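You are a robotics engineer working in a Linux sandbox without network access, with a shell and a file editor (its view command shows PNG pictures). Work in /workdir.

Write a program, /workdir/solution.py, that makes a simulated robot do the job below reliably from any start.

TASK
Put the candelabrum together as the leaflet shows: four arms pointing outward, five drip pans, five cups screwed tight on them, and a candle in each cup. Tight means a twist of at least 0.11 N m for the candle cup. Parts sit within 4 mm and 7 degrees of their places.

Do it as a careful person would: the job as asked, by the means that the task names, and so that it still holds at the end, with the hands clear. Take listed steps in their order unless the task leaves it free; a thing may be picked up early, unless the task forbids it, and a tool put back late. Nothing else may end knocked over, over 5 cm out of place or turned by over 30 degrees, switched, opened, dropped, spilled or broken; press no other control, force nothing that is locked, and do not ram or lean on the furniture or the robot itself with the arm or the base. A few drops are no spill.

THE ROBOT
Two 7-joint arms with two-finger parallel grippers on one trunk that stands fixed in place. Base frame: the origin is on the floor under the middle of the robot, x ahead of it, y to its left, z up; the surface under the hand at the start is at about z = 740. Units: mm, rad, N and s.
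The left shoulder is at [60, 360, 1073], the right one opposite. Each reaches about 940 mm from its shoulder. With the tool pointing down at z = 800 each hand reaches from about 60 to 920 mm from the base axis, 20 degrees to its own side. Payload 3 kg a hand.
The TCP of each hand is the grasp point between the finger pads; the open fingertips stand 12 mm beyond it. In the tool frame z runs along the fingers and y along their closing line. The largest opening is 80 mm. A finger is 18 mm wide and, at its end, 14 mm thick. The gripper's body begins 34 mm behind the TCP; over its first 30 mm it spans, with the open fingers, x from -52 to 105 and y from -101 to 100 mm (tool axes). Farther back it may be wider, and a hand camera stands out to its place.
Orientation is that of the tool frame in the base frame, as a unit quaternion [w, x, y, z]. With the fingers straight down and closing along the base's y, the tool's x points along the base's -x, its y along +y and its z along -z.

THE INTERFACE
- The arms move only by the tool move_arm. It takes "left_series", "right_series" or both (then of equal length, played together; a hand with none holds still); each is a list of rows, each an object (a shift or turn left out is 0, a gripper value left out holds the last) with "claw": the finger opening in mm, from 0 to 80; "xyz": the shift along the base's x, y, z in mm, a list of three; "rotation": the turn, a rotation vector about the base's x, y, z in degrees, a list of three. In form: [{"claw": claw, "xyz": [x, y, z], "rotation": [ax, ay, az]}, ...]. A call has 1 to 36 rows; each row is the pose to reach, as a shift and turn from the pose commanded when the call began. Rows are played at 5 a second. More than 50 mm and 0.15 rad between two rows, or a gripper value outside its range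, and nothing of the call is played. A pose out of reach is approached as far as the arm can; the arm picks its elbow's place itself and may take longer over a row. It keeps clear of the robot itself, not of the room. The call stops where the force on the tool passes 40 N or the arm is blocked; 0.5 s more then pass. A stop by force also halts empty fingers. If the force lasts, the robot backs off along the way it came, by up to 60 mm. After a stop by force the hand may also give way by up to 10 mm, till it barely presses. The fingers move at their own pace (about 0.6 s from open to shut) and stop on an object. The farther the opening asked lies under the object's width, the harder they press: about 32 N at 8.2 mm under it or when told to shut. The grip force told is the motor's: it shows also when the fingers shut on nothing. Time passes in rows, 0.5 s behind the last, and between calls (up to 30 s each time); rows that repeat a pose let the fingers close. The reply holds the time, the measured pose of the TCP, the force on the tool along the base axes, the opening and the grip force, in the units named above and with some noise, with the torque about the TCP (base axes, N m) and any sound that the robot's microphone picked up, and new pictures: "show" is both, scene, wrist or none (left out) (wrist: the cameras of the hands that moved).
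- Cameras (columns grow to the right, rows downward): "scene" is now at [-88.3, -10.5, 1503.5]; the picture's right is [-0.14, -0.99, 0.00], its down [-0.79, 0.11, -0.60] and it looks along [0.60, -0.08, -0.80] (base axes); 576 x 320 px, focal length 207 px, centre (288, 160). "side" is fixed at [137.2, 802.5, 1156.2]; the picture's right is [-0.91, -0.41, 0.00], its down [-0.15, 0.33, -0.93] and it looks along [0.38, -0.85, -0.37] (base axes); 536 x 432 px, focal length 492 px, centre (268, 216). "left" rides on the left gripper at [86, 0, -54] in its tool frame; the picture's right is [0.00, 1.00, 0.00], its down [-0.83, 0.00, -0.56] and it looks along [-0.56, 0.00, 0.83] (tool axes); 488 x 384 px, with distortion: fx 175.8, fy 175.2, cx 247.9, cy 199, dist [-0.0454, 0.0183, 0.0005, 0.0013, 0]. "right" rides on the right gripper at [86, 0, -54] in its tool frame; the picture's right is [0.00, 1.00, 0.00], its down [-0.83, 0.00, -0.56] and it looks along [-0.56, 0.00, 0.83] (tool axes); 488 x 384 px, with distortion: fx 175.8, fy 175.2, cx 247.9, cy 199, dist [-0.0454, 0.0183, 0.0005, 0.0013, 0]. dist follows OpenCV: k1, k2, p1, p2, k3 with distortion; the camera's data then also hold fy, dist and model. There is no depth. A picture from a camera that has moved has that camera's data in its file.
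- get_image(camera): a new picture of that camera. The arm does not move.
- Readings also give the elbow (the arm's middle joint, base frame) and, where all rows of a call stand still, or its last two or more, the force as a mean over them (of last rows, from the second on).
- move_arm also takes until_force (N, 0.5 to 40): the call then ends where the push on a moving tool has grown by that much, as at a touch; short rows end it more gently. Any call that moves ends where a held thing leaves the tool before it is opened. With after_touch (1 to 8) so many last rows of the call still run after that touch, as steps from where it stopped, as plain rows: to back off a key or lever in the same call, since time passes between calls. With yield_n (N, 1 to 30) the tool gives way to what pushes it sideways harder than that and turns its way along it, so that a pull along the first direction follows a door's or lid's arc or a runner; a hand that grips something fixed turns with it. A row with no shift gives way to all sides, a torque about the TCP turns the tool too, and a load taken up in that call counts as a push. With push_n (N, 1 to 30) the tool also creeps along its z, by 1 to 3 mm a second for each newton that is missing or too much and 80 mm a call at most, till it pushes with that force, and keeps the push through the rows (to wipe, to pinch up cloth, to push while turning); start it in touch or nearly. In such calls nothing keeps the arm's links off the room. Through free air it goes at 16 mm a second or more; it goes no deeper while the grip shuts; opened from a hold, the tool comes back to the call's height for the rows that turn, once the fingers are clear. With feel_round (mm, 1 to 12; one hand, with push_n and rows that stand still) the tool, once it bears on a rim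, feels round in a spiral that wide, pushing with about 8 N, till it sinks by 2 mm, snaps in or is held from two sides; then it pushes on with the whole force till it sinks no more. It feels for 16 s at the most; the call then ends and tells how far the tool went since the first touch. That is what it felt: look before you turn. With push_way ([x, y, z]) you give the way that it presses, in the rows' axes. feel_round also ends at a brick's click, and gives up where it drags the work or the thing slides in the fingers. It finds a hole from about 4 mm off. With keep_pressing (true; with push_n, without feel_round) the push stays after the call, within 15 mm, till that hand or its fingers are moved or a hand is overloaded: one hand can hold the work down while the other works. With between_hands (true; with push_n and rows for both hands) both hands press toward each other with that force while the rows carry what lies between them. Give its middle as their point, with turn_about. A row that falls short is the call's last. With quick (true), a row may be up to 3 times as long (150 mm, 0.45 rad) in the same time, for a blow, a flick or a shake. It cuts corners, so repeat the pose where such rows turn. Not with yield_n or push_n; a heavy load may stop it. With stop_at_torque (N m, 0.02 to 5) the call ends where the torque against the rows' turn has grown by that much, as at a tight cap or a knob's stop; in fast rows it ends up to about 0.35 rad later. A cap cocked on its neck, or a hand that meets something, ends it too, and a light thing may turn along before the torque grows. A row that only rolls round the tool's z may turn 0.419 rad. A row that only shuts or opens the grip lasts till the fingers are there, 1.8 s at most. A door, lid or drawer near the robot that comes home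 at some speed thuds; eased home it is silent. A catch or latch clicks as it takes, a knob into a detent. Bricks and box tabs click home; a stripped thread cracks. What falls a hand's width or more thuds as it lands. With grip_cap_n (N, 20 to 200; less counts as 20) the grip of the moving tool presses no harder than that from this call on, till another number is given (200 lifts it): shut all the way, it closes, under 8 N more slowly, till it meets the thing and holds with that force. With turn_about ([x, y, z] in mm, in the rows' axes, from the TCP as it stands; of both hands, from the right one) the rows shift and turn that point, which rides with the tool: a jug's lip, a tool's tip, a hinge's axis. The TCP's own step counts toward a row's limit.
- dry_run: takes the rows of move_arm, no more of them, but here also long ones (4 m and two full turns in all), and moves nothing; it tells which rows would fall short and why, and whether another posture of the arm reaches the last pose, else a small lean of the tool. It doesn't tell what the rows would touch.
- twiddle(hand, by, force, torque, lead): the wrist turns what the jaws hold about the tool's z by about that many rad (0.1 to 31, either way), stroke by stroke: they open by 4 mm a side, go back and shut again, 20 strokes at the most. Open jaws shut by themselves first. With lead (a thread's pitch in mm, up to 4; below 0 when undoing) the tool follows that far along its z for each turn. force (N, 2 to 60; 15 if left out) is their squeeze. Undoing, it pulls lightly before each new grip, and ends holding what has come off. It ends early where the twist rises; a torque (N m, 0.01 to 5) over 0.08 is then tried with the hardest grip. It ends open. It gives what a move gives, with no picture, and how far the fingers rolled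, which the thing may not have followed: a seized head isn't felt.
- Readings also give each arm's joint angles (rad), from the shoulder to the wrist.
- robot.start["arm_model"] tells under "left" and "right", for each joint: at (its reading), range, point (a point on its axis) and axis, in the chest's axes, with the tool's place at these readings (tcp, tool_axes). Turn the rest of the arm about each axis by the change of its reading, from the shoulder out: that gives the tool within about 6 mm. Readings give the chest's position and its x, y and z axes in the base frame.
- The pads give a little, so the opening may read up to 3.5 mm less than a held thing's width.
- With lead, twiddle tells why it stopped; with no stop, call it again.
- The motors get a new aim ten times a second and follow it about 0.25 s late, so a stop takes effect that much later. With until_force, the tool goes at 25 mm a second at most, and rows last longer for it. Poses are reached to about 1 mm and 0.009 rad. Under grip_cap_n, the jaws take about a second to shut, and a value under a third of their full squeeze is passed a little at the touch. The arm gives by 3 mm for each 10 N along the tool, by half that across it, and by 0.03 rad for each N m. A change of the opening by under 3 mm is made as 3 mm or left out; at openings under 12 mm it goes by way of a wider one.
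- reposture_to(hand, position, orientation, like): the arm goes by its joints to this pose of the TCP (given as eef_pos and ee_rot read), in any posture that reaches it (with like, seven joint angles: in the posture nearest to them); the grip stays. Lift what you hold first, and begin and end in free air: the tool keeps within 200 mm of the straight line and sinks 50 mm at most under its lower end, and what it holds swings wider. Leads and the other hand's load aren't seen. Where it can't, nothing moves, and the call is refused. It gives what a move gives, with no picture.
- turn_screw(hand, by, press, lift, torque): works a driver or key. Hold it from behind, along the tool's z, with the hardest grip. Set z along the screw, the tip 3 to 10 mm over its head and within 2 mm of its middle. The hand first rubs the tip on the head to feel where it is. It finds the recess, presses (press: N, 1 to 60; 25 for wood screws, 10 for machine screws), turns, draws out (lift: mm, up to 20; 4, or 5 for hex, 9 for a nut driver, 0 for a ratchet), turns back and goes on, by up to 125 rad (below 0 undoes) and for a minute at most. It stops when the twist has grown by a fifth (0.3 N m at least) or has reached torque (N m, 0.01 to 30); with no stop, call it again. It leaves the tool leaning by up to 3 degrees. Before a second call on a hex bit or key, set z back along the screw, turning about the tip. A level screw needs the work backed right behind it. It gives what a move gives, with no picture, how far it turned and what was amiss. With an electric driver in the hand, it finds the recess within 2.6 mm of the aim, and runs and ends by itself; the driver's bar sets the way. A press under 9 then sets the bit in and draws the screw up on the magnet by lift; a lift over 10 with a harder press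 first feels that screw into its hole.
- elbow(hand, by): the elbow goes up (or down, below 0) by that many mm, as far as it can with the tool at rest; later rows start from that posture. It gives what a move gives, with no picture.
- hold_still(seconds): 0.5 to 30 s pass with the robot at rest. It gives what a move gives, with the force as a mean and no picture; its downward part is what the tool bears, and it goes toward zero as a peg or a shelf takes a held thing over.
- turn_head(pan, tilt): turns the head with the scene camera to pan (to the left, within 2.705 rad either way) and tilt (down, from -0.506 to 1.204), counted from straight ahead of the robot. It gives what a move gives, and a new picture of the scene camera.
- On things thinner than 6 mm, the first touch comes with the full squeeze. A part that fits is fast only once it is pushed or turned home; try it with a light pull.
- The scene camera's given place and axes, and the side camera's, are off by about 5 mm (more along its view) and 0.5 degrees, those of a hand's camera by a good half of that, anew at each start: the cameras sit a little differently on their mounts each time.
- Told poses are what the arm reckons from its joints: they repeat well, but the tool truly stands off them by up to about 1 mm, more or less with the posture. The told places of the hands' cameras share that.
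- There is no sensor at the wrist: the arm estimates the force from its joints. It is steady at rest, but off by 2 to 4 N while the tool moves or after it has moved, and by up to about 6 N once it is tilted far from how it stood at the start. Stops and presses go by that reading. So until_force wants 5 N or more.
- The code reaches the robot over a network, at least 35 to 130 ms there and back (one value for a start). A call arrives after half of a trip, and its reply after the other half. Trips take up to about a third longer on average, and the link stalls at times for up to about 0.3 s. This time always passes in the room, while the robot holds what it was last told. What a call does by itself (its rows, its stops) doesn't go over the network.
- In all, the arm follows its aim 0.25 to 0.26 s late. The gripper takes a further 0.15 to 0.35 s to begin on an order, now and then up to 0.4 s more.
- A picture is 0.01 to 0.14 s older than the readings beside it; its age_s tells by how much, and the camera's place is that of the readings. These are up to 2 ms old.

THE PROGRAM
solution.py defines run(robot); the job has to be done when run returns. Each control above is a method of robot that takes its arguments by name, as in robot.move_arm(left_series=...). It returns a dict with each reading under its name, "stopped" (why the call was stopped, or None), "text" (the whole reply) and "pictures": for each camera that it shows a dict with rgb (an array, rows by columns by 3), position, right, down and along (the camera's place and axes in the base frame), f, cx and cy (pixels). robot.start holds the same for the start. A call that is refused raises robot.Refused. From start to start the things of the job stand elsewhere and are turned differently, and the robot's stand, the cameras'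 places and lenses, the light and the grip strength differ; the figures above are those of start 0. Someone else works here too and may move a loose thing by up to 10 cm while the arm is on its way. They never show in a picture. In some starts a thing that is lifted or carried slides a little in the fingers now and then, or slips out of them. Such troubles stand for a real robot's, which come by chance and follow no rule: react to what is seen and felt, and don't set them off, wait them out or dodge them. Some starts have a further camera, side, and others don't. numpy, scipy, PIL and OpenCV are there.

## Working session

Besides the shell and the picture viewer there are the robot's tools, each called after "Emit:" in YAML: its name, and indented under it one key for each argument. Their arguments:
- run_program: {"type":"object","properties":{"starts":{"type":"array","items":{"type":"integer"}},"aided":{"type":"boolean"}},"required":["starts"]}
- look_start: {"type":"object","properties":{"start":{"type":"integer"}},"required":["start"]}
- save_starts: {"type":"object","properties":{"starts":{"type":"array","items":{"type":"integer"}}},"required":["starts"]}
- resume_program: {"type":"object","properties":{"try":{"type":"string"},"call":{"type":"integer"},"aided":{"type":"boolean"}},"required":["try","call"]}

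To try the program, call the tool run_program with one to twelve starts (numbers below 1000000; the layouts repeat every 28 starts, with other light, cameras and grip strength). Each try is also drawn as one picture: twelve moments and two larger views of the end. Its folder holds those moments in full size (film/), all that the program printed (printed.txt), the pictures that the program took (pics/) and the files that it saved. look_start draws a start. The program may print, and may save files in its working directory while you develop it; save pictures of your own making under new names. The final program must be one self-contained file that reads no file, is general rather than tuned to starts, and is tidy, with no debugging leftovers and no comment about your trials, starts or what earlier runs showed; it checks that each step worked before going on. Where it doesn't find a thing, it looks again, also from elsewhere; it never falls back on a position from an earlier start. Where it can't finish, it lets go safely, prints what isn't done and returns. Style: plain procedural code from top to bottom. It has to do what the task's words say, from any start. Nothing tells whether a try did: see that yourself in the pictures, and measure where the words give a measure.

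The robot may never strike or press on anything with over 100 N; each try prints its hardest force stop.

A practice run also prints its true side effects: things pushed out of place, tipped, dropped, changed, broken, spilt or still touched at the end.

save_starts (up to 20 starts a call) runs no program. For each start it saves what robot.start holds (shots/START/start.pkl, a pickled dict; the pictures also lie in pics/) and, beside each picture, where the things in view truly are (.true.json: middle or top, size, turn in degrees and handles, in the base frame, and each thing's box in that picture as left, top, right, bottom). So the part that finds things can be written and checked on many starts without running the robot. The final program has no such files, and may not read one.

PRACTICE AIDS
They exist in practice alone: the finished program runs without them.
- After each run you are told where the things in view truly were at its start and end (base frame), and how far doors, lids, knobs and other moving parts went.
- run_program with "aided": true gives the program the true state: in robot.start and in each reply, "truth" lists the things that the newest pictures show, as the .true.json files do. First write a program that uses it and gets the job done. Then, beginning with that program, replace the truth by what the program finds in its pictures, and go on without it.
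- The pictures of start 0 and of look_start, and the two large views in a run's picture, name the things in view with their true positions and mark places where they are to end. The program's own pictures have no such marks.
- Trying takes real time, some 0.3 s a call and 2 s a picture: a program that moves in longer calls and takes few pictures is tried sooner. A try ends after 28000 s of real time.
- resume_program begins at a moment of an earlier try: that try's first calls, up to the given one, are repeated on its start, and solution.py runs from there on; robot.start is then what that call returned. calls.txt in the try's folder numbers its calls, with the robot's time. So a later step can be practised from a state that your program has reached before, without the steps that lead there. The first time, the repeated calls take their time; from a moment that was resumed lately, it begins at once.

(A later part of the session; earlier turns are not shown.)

```bash
cd /workdir && ls runs | tail -20; cat dev/lg.sh dev/st.py dev/tail.py dev/x_fall.py dev/x_sel.py dev/ed.py dev/build.py
```

```text
014_start4
015_start5
015_start6
015_start7
016_start0
016_start1
016_start3
016_start4
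017_start0
017_start1
017_start2
017_start20
017_start21
017_start22
017_start4
017_start5
017_start6
017_start7
017_start8
017_start9
#!/bin/bash
# lg.sh run_start from to [pattern]
awk -v a=$2 -v b=$3 '{n=substr($1,2)+0} n>=a && n<=b' /workdir/runs/$1/log.txt | grep -E "${4:-PLAN|TROUBLE|STOP|SOUND|FELT|SEARCH|GONE|found|no plan|set down|PROUD|LOST|dry|handover|off aim}" | sed 's/; the commanded pose.*//; s/  */ /g' | cut -c1-${W:-175}
import sys,re,numpy as np,collections
np.set_printoptions(precision=2,suppress=True,linewidth=200)
S=collections.defaultdict(list)
for d in sys.argv[1:]:
    kind=None; first=False
    for l in open(d+'/log.txt'):
        m=re.search(r'PLAN (\w+)',l)
        if m: kind=m.group(1)
        if ' goal ' in l: first=True
        m=re.search(r'lowered \[(.*?)\]',l)
        if m and first: S['first '+kind].append(float(m.group(1).split()[2])); first=False
        m=re.search(r'(held|mounted|refresh) (\w+).*?(?:met |\) m)(-?\d\S+).*ERR \[(.*?)\]',l)
        if m: S[m.group(1)+' '+m.group(2)].append([float(m.group(3))]+[float(x) for x in m.group(4).split()])
        m=re.search(r'mounted (\w+).*col (\S+)',l)
        if m: S['col '+m.group(1)].append(float(m.group(2)))
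for k,v in sorted(S.items()):
    v=np.array(v)
    if k.startswith('first'): print(k,len(v),'miss %.2f'%(v>2.5).mean(),np.percentile(v[v<=2.5],[0,50,100]))
    elif k.startswith('col'): print(k,np.percentile(v,[0,2,10,50]))
    else: print(k,len(v),'met',np.percentile(v[:,0],[0,5,50]),'rms',np.sqrt((v[:,1:]**2).mean(0)),'max',abs(v[:,1:]).max(0))

import pickle, time
np.set_printoptions(precision=2, suppress=True, linewidth=200)
DEV = {'n': 0, 't': 0.0, 'job': None, 'truth': []}
def ps(T):
    return '(%.1f %.1f %.1f yaw %.1f sl %.1f)' % (*T[:3, 3], heading(T[:, 0]), slant(T))
def pt(T):
    y = heading(T[:3, 1]) - 90; z = (turn(z=-y) @ T)[:3, 2]
    return '(%.1f %.1f %.1f yaw %.0f tilt %.0f lean %.0f)' % (*T[:3, 3], wrap(y), np.degrees(np.arctan2(z[0], -z[2])), np.degrees(np.arcsin(T[2, 1])))
def th(t):
    return '%s%s m%.2f c%.2f' % (t['kind'], ps(t['pose']), t.get('met', -1), t.get('match', -1))
def log(*a):
    print('[%d %.0f]' % (DEV['n'], DEV['t']), *a, file=open('log.txt', 'a'))
def checkpoint(job):
    pickle.dump({k: v for k, v in job.items() if k not in ('robot', 'now', 'views')}, open('job%03d.pkl' % DEV['n'], 'wb'))
class Proxy:
    def __init__(s, robot): s.r = robot; s.start = robot.start; s.Refused = robot.Refused
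    def __getattr__(s, name):
        def call(**kw):
            DEV['n'] += 1
            r = getattr(s.r, name)(**kw)
            DEV['t'] = r.get('time_s', DEV['t'])
            if r.get('stopped') and 'as much as was asked' not in r['stopped']: log('   STOP', name, r['stopped'])
            snd = [l for l in r['text'].split('\n') if any(w in l for w in ('sound', 'heard', 'thud', 'click', 'crack'))]
            if snd: log('   SOUND', snd)
            if r.get('pictures'):
                pickle.dump(r, open('v%03d.pkl' % DEV['n'], 'wb')); DEV['truth'] = r.get('truth', [])
            return r
        return call
CEN = {'arm': (46, 0, 23), 'pan': (0, 0, 6), 'cup': (0, 0, 16), 'candle': (0, 0, 45)}
def te(kind, T):
    L = [t for t in DEV['truth'] if t['name'].endswith(kind)]
    if not L: return ''
    c = apply(T, CEN[kind]); e = c - min(L, key=lambda t: length(c - t['centre']))['centre']
    return 'ERR %s' % e.round(1) if length(e) < 25 else ''
_fit = fit
def fit(views, kind, pose, spread, others=(), frame=None, mount=(0, 0)):
    r = _fit(views, kind, pose, spread, others, frame, mount)
    if len(views) == 1:
        import sys
        pickle.dump((DEV['n'], sys._getframe(1).f_code.co_name, kind, pose, spread, [(next(k for k in SHAPES if SHAPES[k] is s), T) for s, T in others], frame, r), open('fits.pkl', 'ab'))
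    return r
_run = run
def run(robot):
    t = time.process_time()
    try: _run(Proxy(robot))
    finally: log('END cpu %.0f' % (time.process_time() - t))
FALL = {}   # start -> list of kinds to tumble
import glob as _g
def start_no(robot):
    for k in range(28):
        s = pickle.load(open('/workdir/shots/%d/start.pkl' % k, 'rb'))
        if np.allclose(s['left_eef_pos'], robot.start['left_eef_pos'], atol=0.5) and np.allclose(s['right_eef_pos'], robot.start['right_eef_pos'], atol=0.5): return k
def mode(job):
    if 'mode' not in DEV: DEV['mode'] = FALL.get(start_no(job['robot'])); DEV['count'] = {}; log('MODE', DEV['mode'])
    return DEV['mode']
_open_places, _hemmed_in, _loose, _pick_up, _tighten = open_places, hemmed_in, loose, pick_up, tighten
def open_places(job, kind):
    P = _open_places(job, kind)
    if not mode(job): return P
    if kind == 'arm': return P if len(P) > 2 else []
    return [p for p in range(4) if not mounted(job, kind, p) and mounted(job, BEARER[kind], p)]
def hemmed_in(job, thing): return False if mode(job) else _hemmed_in(job, thing)
def loose(job, kinds=ORDER):
    L = _loose(job, kinds)
    if not mode(job): return L
    c = next(t for t in job['robot'].start['truth'] if t['name'].endswith('cup'))['centre']
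    L = [t for t in L if length(middle(t) - c) > 15]
    bad = [t for t in L if slant(t['pose']) > 25]
    return bad if bad and len(kinds) == 1 else L
def pick_up(job, plan):
    _pick_up(job, plan)
    kind, hand = plan['thing']['kind'], plan['hand']
    if not mode(job) or plan['place'] is None or slant(plan['thing']['pose']) > 25: return
    n = sum(t['kind'] == kind and 'place' in t for t in job['things'])
    if DEV['count'].get(kind, 0) > n: return
    DEV['count'][kind] = n + 1
    job['spots'] = free_spots(job, None)
    if kind == 'pan' or (kind == 'cup' and n == 1):
        hand_over(job); hand = job['load']['hand']; pose = down(-30 * SIDE[hand])
    else:
        pose = down(-30 * SIDE[hand] + job['random'].uniform(-60, 60), 0 if kind == 'arm' else -55 if kind == 'cup' else -30) @ turn(x=(35 if n else -35) * (kind == 'arm'))
    pose = shift(*job['spots'][0]) @ pose
    low = min(apply(pose @ job['load']['held'], SHAPES[kind]['cloud'])[:, 2].min() - TABLE, box_heights(pose, hand_boxes(60))[4:].min() - 45)
    pose = raised(pose, 8 - low)
    go(job, hand, route(job, hand, pose))
    job['load'] = None
    go(job, hand, [pose], claw=80, hold=5)
    job['last seen'].append(pose[:3, 3])
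    raise RuntimeError('TUMBLED ' + kind)
def tighten(job, cup):
    _tighten(job, cup)
    if not mode(job) or 'tq' in DEV: return
    DEV['tq'] = 1
    hand = min(HANDS, key=lambda h: length((job['aim'][h] - cup['pose'])[:3, 3]))
    grip = shift(*cup['pose'][:3, 3] + 27 * UP - job['aim'][hand][:3, 3]) @ job['aim'][hand]
    go(job, hand, [grip], stride=10); go(job, hand, [grip], claw=0, hold=5)
    out = []
    for a in [0, 0.3, 0.6, 1, 1.5, 2, 3, 4, 6, 8, 11, 15, 20, 30]:
        go(job, hand, [grip @ turn(z=-a)], hold=3); out.append((a, job['now'][hand + '_wrist_torque'][2]))
    for a in [20, 15, 11, 8, 6, 4, 2, 0, -2, -4]:
        go(job, hand, [grip @ turn(z=-a)], hold=3); out.append((a, job['now'][hand + '_wrist_torque'][2]))
    log('TORQUE', out)
    go(job, hand, [job['aim'][hand]], claw=45, hold=3); go(job, hand, [raised(grip, 50)], stride=10)
FALL.update({k: 1 for k in (20, 21, 22)})
import glob
def sub(a,b):
    fs=[f for f in glob.glob('/workdir/src/*.py') if a in open(f).read()]
    assert len(fs)==1 and open(fs[0]).read().count(a)==1,(fs,a)
    s=open(fs[0]).read(); open(fs[0],'w').write(s.replace(a,b))
def fn(text):
    import re
    name=re.match(r'\s*def (\w+)',text).group(1)
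    for f in glob.glob('/workdir/src/*.py'):
        s=open(f).read(); m=re.search(r'^def %s\(.*?(?=\n\n\n|\Z)'%name,s,re.S|re.M)
        if m: open(f,'w').write(s[:m.start()]+text.strip('\n')+s[m.end():]); return
    assert 0,name
import glob,sys,re
src=''.join(open(f).read() for f in sorted(glob.glob('/workdir/src/*.py')))
if sys.argv[1:]==['final']:
    src=''.join(l for l in src.splitlines(True) if not l.rstrip().endswith('#D')).rstrip()+'\n'
else:
    for f in sys.argv[1:]:
        if f.endswith('.py'): src+='\n'+open(f).read()
    src+=open('/workdir/dev/tail.py').read()
    for f in sys.argv[1:]:
        if f.endswith('.pkl'): src+="DEV['resume']=pickle.load(open('/workdir/%s','rb')); DEV['n']=%d\n"%(f,int(re.findall(r'job(\d+)',f)[0]))
open('/workdir/solution.py','w').write(src); compile(src,'s','exec'); print(len(src.splitlines()),'lines')
```

```bash
cd /workdir && python3 dev/st.py runs/017_start* | cut -c1-220 | head -80
```

```text
col arm [0.13 0.18 0.93 0.98]
col candle [0.17 0.28 0.7  0.83]
col cup [0.   0.88 0.97 1.  ]
col foot [0.94 0.97 0.99 1.  ]
col pan [0.03 0.17 0.82 0.91]
first arm 50 miss 0.38 [-0.47  0.71  1.32]
first candle 27 miss 0.00 [0.48 1.21 1.84]
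first cup 54 miss 0.41 [-2.93  0.71  1.39]
first pan 54 miss 0.07 [-0.69  0.3   1.73]
held arm 123 met [0.5  0.53 0.69] rms [0.51 0.65 0.83] max [1.4 3.  3.5]
held candle 64 met [0.56 0.73 0.82] rms [0.42 0.44 1.88] max [ 1.1  1.4 14.6]
held cup 45 met [0.63 0.66 0.75] rms [0.46 0.5  0.35] max [1.1 1.  0.9]
held pan 114 met [0.33 0.41 0.58] rms [0.88 0.85 0.86] max [4.9 6.2 4.3]
mounted arm 595 met [0.44 0.51 0.64] rms [0.67 0.56 0.38] max [2.1 1.9 2.7]
mounted candle 55 met [0.55 0.64 0.8 ] rms [0.57 0.85 0.7 ] max [1.4 1.8 1.6]
mounted cup 208 met [0.59 0.63 0.73] rms [0.52 0.63 0.46] max [1.4 1.8 1.8]
mounted pan 609 met [0.48 0.57 0.68] rms [0.49 0.54 0.32] max [1.6 1.6 1. ]
refresh arm 131 met [0.27 0.3  0.56] rms [1.11 0.99 2.13] max [4.3 4.2 8. ]
refresh candle 110 met [0.62 0.72 0.83] rms [0.76 0.58 0.6 ] max [3.3 1.9 2.3]
refresh cup 63 met [0.55 0.61 0.76] rms [0.58 0.61 0.48] max [1.8 1.6 2.1]
refresh pan 174 met [0.36 0.46 0.68] rms [0.87 0.72 0.8 ] max [8.7 3.  6.7]
```

```bash
cd /workdir && for s in 0 1 2 4 5 6 7 8 9; do echo "== $s"; grep -E "TROUBLE" runs/017_start$s/log.txt | cut -c1-110 | awk '{k=$0; sub(/^\[[0-9]+ [0-9]+\] /,"",k); if(k==p){c++}else{if(c)print "    x",c; c=0; print}; p=k} END{if(c)print "    x",c}' | head -14; tail -1 runs/017_start$s/log.txt; done
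```

```text
== 0
[488 1494] END cpu 93
== 1
[34 121] TROUBLE the part isn't in the fingers
    x 1
[106 302] TROUBLE the hand met something on its way down to the arm
    x 4
[240 610] TROUBLE the right hand fell short of its aim
[346 854] TROUBLE the part isn't in the fingers
[629 1915] END cpu 124
== 2
[96 252] TROUBLE the arm isn't where it was
    x 2
[146 439] TROUBLE the hand met something on its way down to the arm
    x 5
[406 1164] TROUBLE the cup isn't where it was
[504 1545] TROUBLE the left hand fell short of its aim
    x 18
[685 2297] END cpu 207
== 4
[196 370] TROUBLE no hand gets at a arm
[493 1351] TROUBLE the left hand fell short of its aim
    x 18
[675 2073] END cpu 181
== 5
[151 326] TROUBLE the arm won't go into its place
[413 1255] TROUBLE the left hand fell short of its aim
    x 18
[594 2021] END cpu 169
== 6
[464 1481] END cpu 93
== 7
[477 1430] END cpu 89
== 8
[641 1608] TROUBLE the left hand fell short of its aim
    x 18
[824 2339] END cpu 212
== 9
[327 995] TROUBLE the cup isn't where it was
[482 1524] END cpu 101
```

```bash
cd /workdir && W=170 dev/lg.sh 017_start5 55 152 'PLAN|TROUBLE|held|goal|FELT|lowered|STOP' | tail -62 | awk '/lowered/{c++; if(c>3) next} !/lowered/{c=0} {print}'
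```

```text
[56 168] lowered [ 0.12 -0.08 0.56] [-0.1, -0.8, 1.9] True
[62 177] PLAN arm(731.1 67.2 739.7 yaw -90.5 sl 2.0) m0.59 c0.90 right (731.1 62.8 776.9 yaw 89 tilt 18 lean 0) -> 2 (578.3 -167.2 839.3 yaw 45 tilt 16 lean -0) cost 6.1
[69 192] held arm gap 13.7 met 0.69 by [-0.55 -0.42 -0.65] [-0.01 -0.06 -0.04] ERR [ 0.4 -0.6 0.1]
[70 198] held arm gap 13.7 met 0.65 by [ 0.25 -0.26 0.03] [ 0.15 -0.23 0.03] ERR [-0. -0.9 0.4]
[70 198] goal (577.0 -167.5 838.9 yaw 45 tilt 16 lean 0) target (579.4 -166.0 802.0 yaw -135.1 sl 0.0)
[73 202] lowered [ 0.66 -0.1 18.14] [-0.3, -1.4, -1.7] True
[75 206] lowered [0.66 0. 0.24] [-0.4, -0.8, 0.1] True
[81 214] PLAN arm(400.1 -7.9 739.9 yaw -28.1 sl 2.0) m0.54 c0.85 right (403.6 -9.7 777.2 yaw -28 tilt -12 lean 0) -> 3 (611.0 -168.0 839.4 yaw -45 tilt -10 lean 0) cost 7
[88 227] held arm gap 13.7 met 0.71 by [-1.62 -0.22 1.15] [-0.44 2.11 -0.44] ERR [ 0.9 -2.1 -3. ]
[89 233] held arm gap 13.7 met 0.72 by [0.11 0.27 0.19] [-0.36 -0.09 -0.37] ERR [ 1.2 -2.2 -3.5]
[89 233] goal (609.8 -165.8 841.4 yaw -46 tilt -8 lean -1) target (609.3 -166.3 802.0 yaw -45.0 sl 0.0)
[92 238] lowered [ 0.29 -0.52 8.98] [-0.1, -1.6, -1.3] True
[94 241] lowered [ 0.39 -0.82 8.18] [-0.4, -1.1, 0.0] True
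[96 244] held arm gap 13.7 met 0.77 by [-2.75 -0.38 -0.36] [ 0.55 -4.95 0.17] ERR [ 0.7 -3. 1. ]
[96 244] goal (609.7 -166.6 841.6 yaw -46 tilt -13 lean -0) target (608.8 -166.6 802.0 yaw -45.7 sl 0.0)
[99 248] lowered [-0.63 -0.06 17.85] [0.5, -1.1, -1.9] True
[101 251] lowered [ 1.37 0.24 17.75] [-0.4, -2.0, -1.9] True
[103 253] lowered [-1.03 0.64 17.75] [-0.2, -2.1, -2.1] True
[120 281] STOP move_arm stopped in row 3 (right hand): it sank and bears again, or is held from two sides
[120 281] FELT [ 2.37 -2.46 10.85] [-1.7, -0.6, -1.0]
[122 283] lowered [ 2.27 -2.46 10.75] [-1.6, -0.7, -2.1] True
[124 286] held arm gap 13.7 met 0.73 by [0.36 0.23 0.15] [-0.21 0.34 0.05] ERR [ 0.4 -2.6 0.6]
[124 286] goal (609.7 -166.7 841.6 yaw -46 tilt -13 lean -1) target (608.7 -166.5 802.0 yaw -45.5 sl 0.0)
[127 291] lowered [-0.28 -0. 17.58] [-0.7, -1.5, -1.7] True
[129 293] lowered [ 0.92 -0.2 17.28] [-0.7, -0.9, -1.7] True
[131 296] lowered [-0.58 0.9 17.58] [-0.4, -1.1, -2.2] True
[148 322] STOP move_arm stopped in row 3 (right hand): it sank and bears again, or is held from two sides
[148 322] FELT [ 0.62 2.2 17.18] [-1.5, -1.4, -2.5]
[150 324] lowered [ 0.52 2.1 17.18] [-0.1, -1.4, -3.1] True
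[151 326] TROUBLE the arm won't go into its place
```

```bash
cd /workdir && cat dev/zoom.py dev/pv.py dev/core.py; W=170 dev/lg.sh 017_start5 81 96 '.' | head -30;  W=170 dev/lg.sh 017_start5 151 215 'PLAN|TROUBLE|held|goal|FELT|lowered|STOP|set down' | head -30
```

```text
# zoom.py rundir n:x,y,z ...  (crop round a base point; 'h' = round the TCP)
from core import *
d=sys.argv[1]; ims=[]; pt_=None; half=45
for a in sys.argv[2:]:
    if '/' in a: d=a; continue
    if a[0]=='r': half=float(a[1:]); continue
    if ',' in a or a=='h': pt_=a; continue
    v=lv(d,int(a),lj(d,max(int(a),30)))
    p=v['tool'][:3,3] if pt_=='h' else np.array(eval(pt_),float)
    c,dep=project(v,p); h=half*176/dep; size=320; s=size/(2*h)
    A=np.array([[s,0,size/2-s*c[0]],[0,s,size/2-s*c[1]]])
    im=np.clip(cv2.warpAffine(v['rgb'],A,(size,size),flags=cv2.INTER_CUBIC)*1.3,0,255).astype(np.uint8)[...,::-1].copy()
    cv2.putText(im,a,(3,14),0,0.5,(255,255,255),1); ims.append(im)
sheet(ims,min(4,len(ims)))
import sys,pickle,cv2,numpy as np
d=sys.argv[1]; ims=[]
for n in sys.argv[2:]:
    if '/' in n: d=n; continue
    r=pickle.load(open(f'{d}/v{int(n):03d}.pkl','rb')); p=list(r['pictures'].values())[0]
    im=np.clip(p['rgb'][...,::-1]*1.15,0,255).astype(np.uint8)[:320].copy(); cv2.putText(im,n,(3,14),0,0.5,(255,255,255),1); ims.append(im)
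c=min(3,len(ims))
while len(ims)%c: ims.append(ims[0]*0)
cv2.imwrite('view/a.png',np.vstack([np.hstack(ims[i:i+c]) for i in range(0,len(ims),c)]))
import glob,pickle,os,sys,time,json
for _f in sorted(glob.glob('/workdir/src/*.py')): exec(compile(open(_f).read(),_f,'exec'))
np.set_printoptions(precision=2,suppress=True,linewidth=170)
def tool_from_cam(p):
    told=np.eye(4); told[:3]=np.column_stack([p[n] for n in ('right','down','along','position')])
    M=np.eye(4); M[:3]=np.column_stack([[0,1,0],[-0.8268,0,-0.5625],[-0.5625,0,0.8268],[86,0,-54]])
    return told@inverse(M)
def pk(f,gap,cam):
    r=pickle.load(open(f,'rb')); p=list(r['pictures'].values())[0]
    return make_view(p,tool_from_cam(p),gap,cam)
def ps(T):
    return '(%.2f %.2f %.2f yaw %.1f slant %.1f)'%(*T[:3,3],heading(T[:,0]),slant(T))
def draw(view,items,size=440,half=None,others=(),fingers=False,label=''):
    shp=lambda k:SHAPES[k] if isinstance(k,str) else k
    px=project(view,apply(items[0][1],shp(items[0][0])['cloud']))[0]
    px=np.clip(px,0,view['size'])
    c=(px.min(0)+px.max(0))/2; half=half or max((px.max(0)-px.min(0)).max()/2*1.15,15)
    s=size/(2*half); A=np.array([[s,0,size/2-s*c[0]],[0,s,size/2-s*c[1]]])
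    im=np.clip(cv2.warpAffine(view['rgb'],A,(size,size),flags=cv2.INTER_CUBIC)*1.25,0,255).astype(np.uint8)[...,::-1].copy()
    for (k,T),col in zip(items,[(0,0,255),(255,0,0),(0,255,0),(255,0,255)]*9):
        P,_,w=visible_edges(view,shp(k),T,others)
        for u in project(view,P)[0]*s+A[:,2]: cv2.circle(im,tuple(int(round(x*4)) for x in u),3,col,-1,cv2.LINE_AA,2)
    if fingers:
        m=cv2.warpAffine(silhouette(view,[view['fingers']]),A,(size,size),flags=cv2.INTER_NEAREST)
        cv2.drawContours(im,cv2.findContours(m,cv2.RETR_LIST,cv2.CHAIN_APPROX_NONE)[0],-1,(0,255,0),1)
    cv2.putText(im,label,(3,14),0,0.45,(255,255,255),1,cv2.LINE_AA)
    return im
def sheet(ims,cols,f='/workdir/view/a.png'):
    ims=list(ims)
    while len(ims)%cols: ims.append(ims[0]*0)
    cv2.imwrite(f,np.vstack([np.hstack(ims[i:i+cols]) for i in range(0,len(ims),cols)]))
def truth0(s):
    T={}
    for f in glob.glob(f'/workdir/shots/{s%28}/pics/*.true.json'):
        for t in json.load(open(f))['things']: T[(t['name'],tuple(t['centre']))]=t
    return list(T.values())
CEN={'arm':(46,0,23),'pan':(0,0,6),'cup':(0,0,16),'candle':(0,0,45)}
def terr(th,truth):
    c=apply(th['pose'],CEN[th['kind']]); L=[t for t in truth if t['name'].endswith(th['kind'])]
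    t=min(L,key=lambda t:length(c-t['centre'])); e=c-t['centre']
    if length(e)>25: return None
    return np.r_[e,wrap(heading(th['pose'][:,0])-t['yaw']) if th['kind']=='arm' else 0]
_t=open('/workdir/dev/tail.py').read()
exec(_t[:_t.index('def log')])
QUIET=False
def log(*a):
    if not QUIET: print(*a)
def checkpoint(job): pass
def lv(d,n,job):
    r=pickle.load(open(f'{d}/v{n:03d}.pkl','rb')); h=list(r['pictures'])[0]; j={'now':r}
    v=make_view(r['pictures'][h],tool_pose(j,h),finger_gap(j,h),job['cameras'][h]); v['truth']=r.get('truth'); v['hand']=h
    return v
def lj(d,n=9999):
    f=max((f for f in glob.glob(d+'/job*.pkl') if int(f.split('job')[-1][:-4])<=n),key=lambda f:int(f.split('job')[-1][:-4]))
    return pickle.load(open(f,'rb'))
te=lambda *a:''
[81 214] PLAN arm(400.1 -7.9 739.9 yaw -28.1 sl 2.0) m0.54 c0.85 right (403.6 -9.7 777.2 yaw -28 tilt -12 lean 0) -> 3 (611.0 -168.0 839.4 yaw -45 tilt -10 lean 0) cost 7
[83 220] refresh arm(400.6 -8.0 740.1 yaw -28.4 sl 2.0) m0.60 c0.90 by [ 0.53 -0.13 0.17] ERR [-0.2 -1.3 0.5]
[83 220] refresh pan(476.8 -141.4 740.0 yaw 0.0 sl 0.0) m0.54 c0.88 by [-0.01 0.07 0.07] ERR [-0.2 -1.4 -0. ]
[88 227] held arm gap 13.7 met 0.71 by [-1.62 -0.22 1.15] [-0.44 2.11 -0.44] ERR [ 0.9 -2.1 -3. ]
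[89 233] held arm gap 13.7 met 0.72 by [0.11 0.27 0.19] [-0.36 -0.09 -0.37] ERR [ 1.2 -2.2 -3.5]
[89 233] mounted foot None (594.5 -151.4 740.0 yaw 45.0 sl 0.0) met 0.73 shown 0.74 col 1.00 by [ 0.18 -0.19 0.03] 
[89 233] goal (609.8 -165.8 841.4 yaw -46 tilt -8 lean -1) target (609.3 -166.3 802.0 yaw -45.0 sl 0.0)
[92 238] lowered [ 0.29 -0.52 8.98] [-0.1, -1.6, -1.3] True
[94 241] lowered [ 0.39 -0.82 8.18] [-0.4, -1.1, 0.0] True
[96 244] held arm gap 13.7 met 0.77 by [-2.75 -0.38 -0.36] [ 0.55 -4.95 0.17] ERR [ 0.7 -3. 1. ]
[96 244] mounted foot None (594.1 -151.6 740.1 yaw 44.3 sl 0.0) met 0.73 shown 0.73 col 1.00 by [-0.35 -0.21 0.12] 
[96 244] goal (609.7 -166.6 841.6 yaw -46 tilt -13 lean -0) target (608.8 -166.6 802.0 yaw -45.7 sl 0.0)
[151 326] TROUBLE the arm won't go into its place
[152 327] set down (395.1 -102.0 779.6 yaw 60 tilt -13 lean -1) 0.8419097037775336
[157 342] lowered [ 0.97 0.44 -2.52] [-0.5, -0.2, -0.9] True
[169 378] PLAN arm(395.0 -104.9 739.7 yaw 59.8 sl 2.1) m0.62 c0.80 right (396.9 -101.3 777.0 yaw 60 tilt -12 lean 0) -> 3 (610.8 -168.4 839.4 yaw -46 tilt -10 lean 0) cos
[176 393] held arm gap 13.7 met 0.69 by [-0.09 0.04 -0.3 ] [-0.12 0.11 -0.36] ERR [ 0.2 -1. 0. ]
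[178 402] held arm gap 13.7 met 0.68 by [-0.24 -0.21 -0.23] [-0.19 0.11 -0.18] ERR [-0.8 -0.8 0.2]
[178 402] goal (610.4 -167.7 838.4 yaw -46 tilt -10 lean -0) target (608.8 -166.6 802.0 yaw -45.6 sl 0.0)
[181 408] lowered [0.09 0.1 0.2 ] [-0.4, -0.6, -0.1] True
[191 434] PLAN pan(442.7 286.9 739.5 yaw 0.0 sl 0.0) m0.67 c0.86 left (443.7 285.2 755.6 yaw -60 tilt -12 lean 0) -> 1 (519.3 -74.5 850.4 yaw -25 tilt -12 lean 0) cost 1.
[198 450] held pan gap 49.1 met 0.52 by [-0.17 0.14 -0.43] [ 0.04 -0.51 -0.09] ERR [0.5 0. 0.1]
[199 455] held pan gap 49.1 met 0.50 by [ 0.08 -0.07 0.27] [-0.12 0.04 -0.06] ERR [ 0.4 0.4 -0.6]
[199 455] goal (520.1 -72.9 850.3 yaw -25 tilt -12 lean -0) target (518.5 -72.1 834.3 yaw 133.5 sl 0.0)
[202 461] lowered [ 0.69 -0.13 -0.69] [0.6, 0.4, 1.9] True
[208 470] PLAN pan(567.3 190.5 739.9 yaw 0.0 sl 0.0) m0.54 c0.65 left (567.3 188.7 755.6 yaw -90 tilt -12 lean 0) -> 0 (670.1 -75.1 850.0 yaw -165 tilt -12 lean 0) cost 2
[215 486] held pan gap 49.1 met 0.52 by [-0.22 0. -0.22] [ 0.06 -0.1 0.07] ERR [ 0.4 -0.1 0.5]
```

```bash
cd /workdir && W=200 dev/lg.sh 017_start4 20 215 | cut -c1-200 | awk '/dry/{c++; if(c>2) next} !/dry/{c=0} {print}' | head -50
```

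```text
[24 73] found cup(648.8 -119.6 741.8 yaw -0.0 sl 7.0) m0.85 c0.89
[24 73] found candle(569.5 -514.2 744.7 yaw 0.0 sl 0.0) m0.74 c0.91
[24 73] found cup(584.5 -375.4 740.3 yaw 0.0 sl 0.0) m0.76 c0.89
[24 73] found cup(599.3 -276.8 740.2 yaw 0.0 sl 0.0) m0.76 c0.87
[24 73] found candle(464.8 -534.1 745.0 yaw 0.0 sl 0.0) m0.69 c0.93
[24 73] found candle(412.7 -543.1 745.0 yaw 0.0 sl 0.0) m0.70 c0.90
[24 73] found cup(358.4 -190.6 740.2 yaw 0.0 sl 0.0) m0.76 c0.82
[24 73] found cup(607.5 -51.7 739.8 yaw 0.0 sl 0.0) m0.73 c0.84
[24 73] found pan(698.1 105.1 739.2 yaw 0.0 sl 0.0) m0.62 c0.93
[24 73] found pan(422.8 226.3 739.8 yaw 0.0 sl 0.0) m0.68 c0.86
[24 73] found candle(517.0 -523.8 744.9 yaw 0.0 sl 0.0) m0.69 c0.85
[24 73] found pan(607.8 89.9 740.2 yaw 0.0 sl 0.0) m0.58 c0.95
[24 73] found pan(540.9 226.1 740.0 yaw 0.0 sl 0.0) m0.62 c0.89
[24 73] found pan(679.8 272.2 739.8 yaw 0.0 sl 0.0) m0.54 c0.97
[24 73] found arm(445.2 -28.9 739.8 yaw -103.3 sl 2.0) m0.61 c0.85
[24 73] found arm(505.0 -266.5 739.7 yaw -101.0 sl 2.0) m0.51 c0.88
[24 73] found arm(519.9 301.1 740.1 yaw -2.1 sl 2.0) m0.55 c0.81
[24 73] found candle(360.8 -552.2 744.9 yaw 0.0 sl 0.0) m0.57 c0.69
[24 73] found arm(344.9 61.8 740.2 yaw -80.3 sl 2.0) m0.61 c0.64
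[28 105] PLAN cup(648.8 -119.6 741.8 yaw -0.0 sl 7.0) m0.85 c0.89 right (649.1 -121.6 767.6 yaw 60 tilt -12 lean 0) -> None (391.2 -314.8 765.8 yaw 0 tilt -18 lean -3) cost 2.9
[35 122] set down (703.5 0.5 765.5 yaw 150 tilt -12 lean 0) 1.039337206010815
[45 142] PLAN cup(599.3 -276.8 740.2 yaw 0.0 sl 0.0) m0.76 c0.87 right (599.3 -275.9 766.1 yaw 90 tilt -12 lean 0) -> None (390.7 -315.0 765.9 yaw 0 tilt -12 lean 0) cost 3.5
[52 157] set down (390.7 -314.6 765.3 yaw 0 tilt -12 lean -0) 1.6680675945778853
[62 175] PLAN cup(607.7 -51.3 740.2 yaw 0.0 sl 0.0) m0.84 c0.94 right (607.7 -51.3 766.2 yaw 15 tilt 0 lean 0) -> None (705.0 -150.1 766.0 yaw 45 tilt 0 lean -0) cost 2.3
[69 191] set down (704.8 -149.7 767.2 yaw 45 tilt 0 lean -0) 0.8337170013157771
[79 209] dry 5 (524.3 301.0 777.3 yaw 178 tilt 18 lean 0) left hand would fall short: row 4, 5 (row 4: joint 2, 7 at its end (1 is at the shoulder); short by 5.0 mm and 0.279 rad; another posture of t
[80 209] dry 5 (523.9 301.0 777.4 yaw 178 tilt 12 lean 0) left hand would fall short: row 4, 5 (row 4: joint 2, 7 at its end (1 is at the shoulder); short by 5.0 mm and 0.279 rad; another posture of t
[82 209] PLAN arm(519.9 301.1 740.1 yaw -2.1 sl 2.0) m0.55 c0.81 left (523.9 301.0 777.4 yaw -2 tilt -12 lean 0) -> 2 (528.3 -166.9 839.4 yaw -135 tilt -10 lean -0) cost 7.4
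[101 252] PLAN arm(344.9 61.8 740.2 yaw -80.3 sl 2.0) m0.61 c0.64 right (345.7 57.4 777.5 yaw 100 tilt 18 lean 0) -> 3 (561.9 -167.3 839.3 yaw 135 tilt 16 lean 0) cost 10.4
[113 278] off aim right [ 0. -0.1 -3. ] [0.06 0.08 0.26] (562.3 -167.9 851.5 yaw -45.2 sl 166.3)
[122 291] off aim right [ 1.71 -0.73 0.9 ] [-0.31 -0.13 -0.09] (560.9 -167.2 853.8 yaw -45.0 sl 168.1)
[128 298] off aim right [1.97 0.07 0.4 ] [-0.3 -0.15 0.06] (560.3 -168.0 852.1 yaw -45.0 sl 168.1)
[132 303] off aim right [ 0.73 -1.81 0.5 ] [ 0.06 -0.16 -0.01] (561.2 -166.4 853.7 yaw -45.0 sl 168.1)
[136 309] off aim right [-1.7 2.1 -0.29] [0.25 0.5 0.38] (561.9 -167.4 869.7 yaw -45.1 sl 168.5)
[137 311] off aim right [-1.63 1.15 0.41] [ 0.39 -0.06 0.33] (561.5 -167.8 887.7 yaw -45.0 sl 168.1)
[138 312] off aim right [-1.95 1.3 0.01] [ 0.32 -0. 0.38] (560.8 -167.5 865.8 yaw -45.1 sl 169.7)
[145 320] dry 7 (527.9 -133.7 839.4 yaw -45 tilt 10 lean 0) right hand would fall short: row 6, 7 (row 6: joint 7 at its end (1 is at the shoulder); short by 6.0 mm and 0.489 rad; another posture of t
[147 320] dry 7 (527.6 -133.5 839.3 yaw -45 tilt 16 lean 0) right hand would fall short: row 6, 7 (row 6: joint 7 at its end (1 is at the shoulder); short by 4.0 mm and 0.471 rad; another posture of t
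[154 326] PLAN arm(445.2 -28.9 739.8 yaw -103.3 sl 2.0) m0.61 c0.85 right (444.3 -33.0 777.1 yaw 77 tilt 15 lean 0) -> 1 (527.8 -133.6 839.4 yaw -45 tilt 13 lean 0) cost 5.4
[176 370] no plan arm(505.4 -265.8 740.0 yaw -101.2 sl 2.0) m0.58 c0.94 seat_goals
[177 370] dry 6 (488.9 -353.3 772.8 yaw 169 tilt 12 lean 0) right hand would fall short: row 5, 6 (row 5: joint 2, 7 at its end (1 is at the shoulder); short by 2.0 mm and 0.384 rad; another posture o
[178 370] dry 5 (488.1 -353.1 772.9 yaw 169 tilt 0 lean 0) right hand would fall short: row 4, 5 (row 4: joint 7 at its end (1 is at the shoulder); short by 4.0 mm and 0.401 rad; another posture of th
[196 370] no plan arm(505.4 -265.8 740.0 yaw -101.2 sl 2.0) m0.58 c0.94 table_goals
[196 370] TROUBLE no hand gets at a arm
[200 390] no plan arm(505.4 -265.8 740.0 yaw -101.2 sl 2.0) m0.58 c0.94 seat_goals
[202 390] dry 7 (374.2 -66.8 775.9 yaw 0 tilt 12 lean 2) right hand would fall short: row 6, 7 (row 6: joint 7 at its end (1 is at the shoulder); short by 12.0 mm and 0.873 rad; another posture of the
[204 390] PLAN arm(505.4 -265.8 740.0 yaw -101.2 sl 2.0) m0.58 c0.94 right (488.1 -353.1 772.9 yaw 169 tilt 0 lean 0) -> None (341.9 -85.8 776.0 yaw 60 tilt 0 lean 2) cost 7.1
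[211 406] set down (341.9 -85.2 775.3 yaw 60 tilt -0 lean 2) 0.8428315632786385
```

```bash
cd /workdir && W=200 dev/lg.sh 017_start8 20 645 | cut -c1-150 | awk '/dry/{c++; if(c>1) next} !/dry/{if(c>1)print "   dry x",c; c=0} {print}' | grep -v found | head -50; W=250 dev/lg.sh 017_start1 225 242 .
```

```text
[28 102] PLAN cup(487.3 -280.8 740.1 yaw 0.0 sl 0.0) m0.77 c0.87 right (487.3 -280.8 766.1 yaw -15 tilt 0 lean 0) -> None (435.1 -315.0 766.0 yaw 105 
[35 116] set down (435.8 -314.9 766.1 yaw 15 tilt 0 lean 0) 1.5343550179952063
[46 133] PLAN cup(494.3 -143.8 740.5 yaw 0.0 sl 0.0) m0.75 c0.95 left (493.5 -143.6 766.4 yaw -15 tilt 12 lean 0) -> None (689.3 225.5 765.9 yaw -45 t
[53 149] set down (689.0 225.6 766.2 yaw -45 tilt 12 lean 0) 0.8334085583980608
[64 172] PLAN arm(565.4 -274.8 740.1 yaw -111.9 sl 2.0) m0.57 c0.93 right (563.9 -278.5 777.5 yaw 68 tilt 12 lean 0) -> 2 (577.2 -167.5 839.4 yaw 45 t
[85 206] PLAN arm(836.2 135.0 739.9 yaw 178.9 sl 2.0) m0.47 c0.85 left (831.8 135.1 777.1 yaw -1 tilt 18 lean 0) -> 1 (578.3 -134.0 839.3 yaw -45 tilt
[101 234] PLAN arm(739.3 -54.9 740.0 yaw 85.9 sl 2.0) m0.47 c0.85 left (739.6 -50.5 777.2 yaw -94 tilt 18 lean 0) -> 0 (610.9 -133.5 839.3 yaw -135 ti
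[116 266] no plan arm(442.2 -205.6 740.4 yaw 86.0 sl 2.0) m0.55 c0.93 seat_goals
[118 266] PLAN arm(442.2 -205.6 740.4 yaw 86.0 sl 2.0) m0.55 c0.93 right (447.6 -116.7 773.2 yaw -4 tilt 12 lean 0) -> None (402.3 -184.8 775.9 yaw 12
[125 280] set down (402.3 -184.6 776.0 yaw 120 tilt 12 lean 2) 0.9056400177464377
[134 304] no plan arm(480.2 -140.1 740.1 yaw -150.1 sl 1.9) m0.69 c0.92 seat_goals
[136 304] PLAN arm(480.2 -140.1 740.1 yaw -150.1 sl 1.9) m0.69 c0.92 right (403.4 -184.9 773.1 yaw 120 tilt 12 lean 0) -> None (402.3 -184.8 775.9 yaw
[143 320] set down (402.6 -184.4 775.9 yaw 120 tilt 12 lean 2) 0.9083663835348621
[152 338] no plan arm(479.8 -139.0 740.1 yaw -149.8 sl 2.0) m0.68 c0.92 seat_goals
[154 338] PLAN arm(479.8 -139.0 740.1 yaw -149.8 sl 2.0) m0.68 c0.92 right (403.1 -184.3 772.9 yaw 120 tilt 12 lean 0) -> None (402.3 -184.8 775.9 yaw
[161 354] set down (402.0 -184.9 775.6 yaw 120 tilt 12 lean 2) 0.9132784426748894
[168 364] no plan arm(479.2 -139.1 740.2 yaw -149.6 sl 2.1) m0.68 c0.93 seat_goals
[170 364] PLAN arm(479.2 -139.1 740.2 yaw -149.6 sl 2.1) m0.68 c0.93 right (402.6 -184.5 772.9 yaw 120 tilt 12 lean 0) -> None (402.3 -184.8 775.9 yaw
[177 378] set down (402.3 -184.7 775.9 yaw 120 tilt 13 lean 2) 0.9250073638976746
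[184 388] no plan arm(479.7 -140.5 740.4 yaw -150.0 sl 2.2) m0.68 c0.92 seat_goals
[186 388] PLAN arm(479.7 -140.5 740.4 yaw -150.0 sl 2.2) m0.68 c0.92 right (402.8 -185.4 773.1 yaw 120 tilt 12 lean 0) -> None (402.3 -184.8 775.9 yaw
[193 402] set down (402.3 -185.0 775.7 yaw 120 tilt 13 lean 2) 0.9289582743454428
[200 412] no plan arm(479.7 -139.6 740.1 yaw -149.5 sl 1.9) m0.67 c0.92 seat_goals
[202 412] PLAN arm(479.7 -139.6 740.1 yaw -149.5 sl 1.9) m0.67 c0.92 right (403.3 -185.2 773.2 yaw 120 tilt 12 lean 0) -> None (402.3 -184.8 775.9 yaw
[209 425] set down (402.4 -184.7 775.8 yaw 120 tilt 12 lean 2) 1.123380732783096
[216 435] no plan arm(479.5 -139.4 740.3 yaw -149.9 sl 2.0) m0.67 c0.92 seat_goals
[219 442] PLAN arm(479.5 -139.4 740.3 yaw -149.9 sl 2.0) m0.67 c0.92 left (401.7 -182.8 773.1 yaw -60 tilt 18 lean 0) -> None (402.5 -144.8 775.8 yaw 
[226 457] set down (687.6 50.1 776.4 yaw -120 tilt 18 lean -2) 1.0448666885364262
[235 479] no plan arm(764.3 4.3 739.9 yaw 149.4 sl 1.8) m0.46 c0.93 seat_goals
[237 479] PLAN arm(764.3 4.3 739.9 yaw 149.4 sl 1.8) m0.46 c0.93 left (688.3 50.4 773.0 yaw -121 tilt 18 lean 0) -> None (396.8 -163.7 775.8 yaw -90 t
[244 495] set down (687.4 50.0 776.4 yaw -120 tilt 18 lean -2) 0.9905361944491923
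[251 506] no plan arm(764.7 5.0 740.0 yaw 150.1 sl 2.1) m0.50 c0.92 seat_goals
[253 506] PLAN arm(764.7 5.0 740.0 yaw 150.1 sl 2.1) m0.50 c0.92 left (687.8 50.1 772.7 yaw -120 tilt 18 lean 0) -> None (681.8 31.3 775.8 yaw -90 til
[260 518] set down (686.9 49.9 776.1 yaw -120 tilt 18 lean -2) 0.9378605840851134
[267 528] no plan arm(764.1 5.1 740.3 yaw 150.0 sl 2.1) m0.49 c0.92 seat_goals
[269 528] PLAN arm(764.1 5.1 740.3 yaw 150.0 sl 2.1) m0.49 c0.92 left (687.2 49.9 773.2 yaw -120 tilt 12 lean 0) -> None (687.4 49.9 775.9 yaw -120 ti
[276 541] set down (687.3 50.1 775.7 yaw -120 tilt 12 lean -2) 0.9870697834242517
[283 551] no plan arm(764.2 4.3 740.3 yaw 149.8 sl 2.0) m0.46 c0.92 seat_goals
[285 551] PLAN arm(764.2 4.3 740.3 yaw 149.8 sl 2.0) m0.46 c0.92 left (687.7 49.9 773.0 yaw -120 tilt 18 lean 0) -> None (687.6 50.3 775.8 yaw -120 ti
[292 564] set down (400.9 -183.2 775.8 yaw -59 tilt 18 lean -2) 1.6085654846305781
[299 578] no plan arm(478.2 -139.6 740.4 yaw -149.2 sl 2.2) m0.48 c0.94 seat_goals
[301 578] PLAN arm(478.2 -139.6 740.4 yaw -149.2 sl 2.2) m0.48 c0.94 left (401.2 -184.6 773.0 yaw -59 tilt 12 lean 0) -> None (686.5 11.7 775.9 yaw -6
[308 591] set down (687.0 50.1 775.4 yaw -119 tilt 12 lean -2) 1.3433960466951342
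[315 606] no plan arm(764.2 5.4 740.6 yaw 150.0 sl 2.1) m0.47 c0.93 seat_goals
[317 606] PLAN arm(764.2 5.4 740.6 yaw 150.0 sl 2.1) m0.47 c0.93 left (686.5 49.0 773.4 yaw -120 tilt -12 lean 0) -> None (700.2 62.7 775.9 yaw -150 t
[324 620] set down (686.3 48.4 775.7 yaw -120 tilt -12 lean -2) 1.7521177591442376
[331 630] no plan arm(765.3 4.7 740.5 yaw 150.8 sl 2.5) m0.46 c0.92 seat_goals
[334 636] PLAN arm(765.3 4.7 740.5 yaw 150.8 sl 2.5) m0.46 c0.92 right (686.9 47.2 772.7 yaw 61 tilt 12 lean 0) -> None (686.6 48.5 775.9 yaw 60 tilt 
[341 650] set down (402.0 -184.4 775.9 yaw 120 tilt 12 lean 2) 1.389426662025493
[350 672] no plan arm(479.1 -140.5 739.9 yaw -150.0 sl 2.0) m0.69 c0.92 seat_goals
[225 562] REVIEW arm
[229 579] mounted foot None (595.4 -150.3 740.1 yaw 44.7 sl 0.0) met 0.76 shown 0.89 col 1.00 by [-0.09 -0.04 0.14] 
[229 579] mounted arm 1 (580.9 -135.6 802.3 yaw 134.8 sl 1.1) met 0.71 shown 0.93 col 1.00 by [ 0.12 -0.16 0.35] ERR [1.2 0.3 0.5]
[229 579] mounted arm 2 (580.7 -165.0 802.4 yaw -135.4 sl 1.1) met 0.73 shown 0.93 col 1.00 by [0. 0.09 0.36] ERR [0.7 0.4 0.5]
[229 579] mounted arm 3 (610.3 -164.9 802.3 yaw -45.4 sl 1.1) met 0.67 shown 0.93 col 0.98 by [0.21 0.29 0.31] ERR [-0.1 0. 0.4]
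[229 579] no plan arm(371.3 101.0 744.4 yaw 50.9 sl 81.3) m0.52 c0.92 seat_goals
[231 579] PLAN arm(371.3 101.0 744.4 yaw 50.9 sl 81.3) m0.52 c0.92 right (452.6 148.2 756.2 yaw 141 tilt 18 lean 0) -> None (396.5 255.8 774.5 yaw -151 tilt -63 lean 0) cost 15.4
[233 588] refresh arm(371.3 101.1 744.6 yaw 50.7 sl 81.4) m0.49 c0.91 by [-0.04 0.09 0.14] ERR [ 1. 0.2 -0.1]
[235 591] off aim right [0.21 0.58 4.45] [0.11 0.17 0.05] (452.8 147.9 756.3 yaw -39.3 sl 162.0)
[237 594] off aim right [-0.59 -0.82 -4.35] [-0.01 -0.15 0.03] (452.8 147.9 780.3 yaw -39.3 sl 162.0)
[238 595] held arm gap 21.1 met 0.74 by [-0.37 0.15 -0.77] [ 0.13 -1.22 -0.28] ERR [0.3 0.2 0.8]
[238 595] set down (382.2 236.8 775.5 yaw -121 tilt -65 lean 0) 3.7291665527179454
[240 610] off aim right [ 1.55 -1.55 24.12] [-1.36 1.05 -1.9 ] (382.2 236.8 815.5 yaw 58.7 sl 115.4)
[240 610] TROUBLE the right hand fell short of its aim
[241 612] set down (393.1 254.1 775.5 yaw -151 tilt -65 lean 0) 3.998493030590681
```

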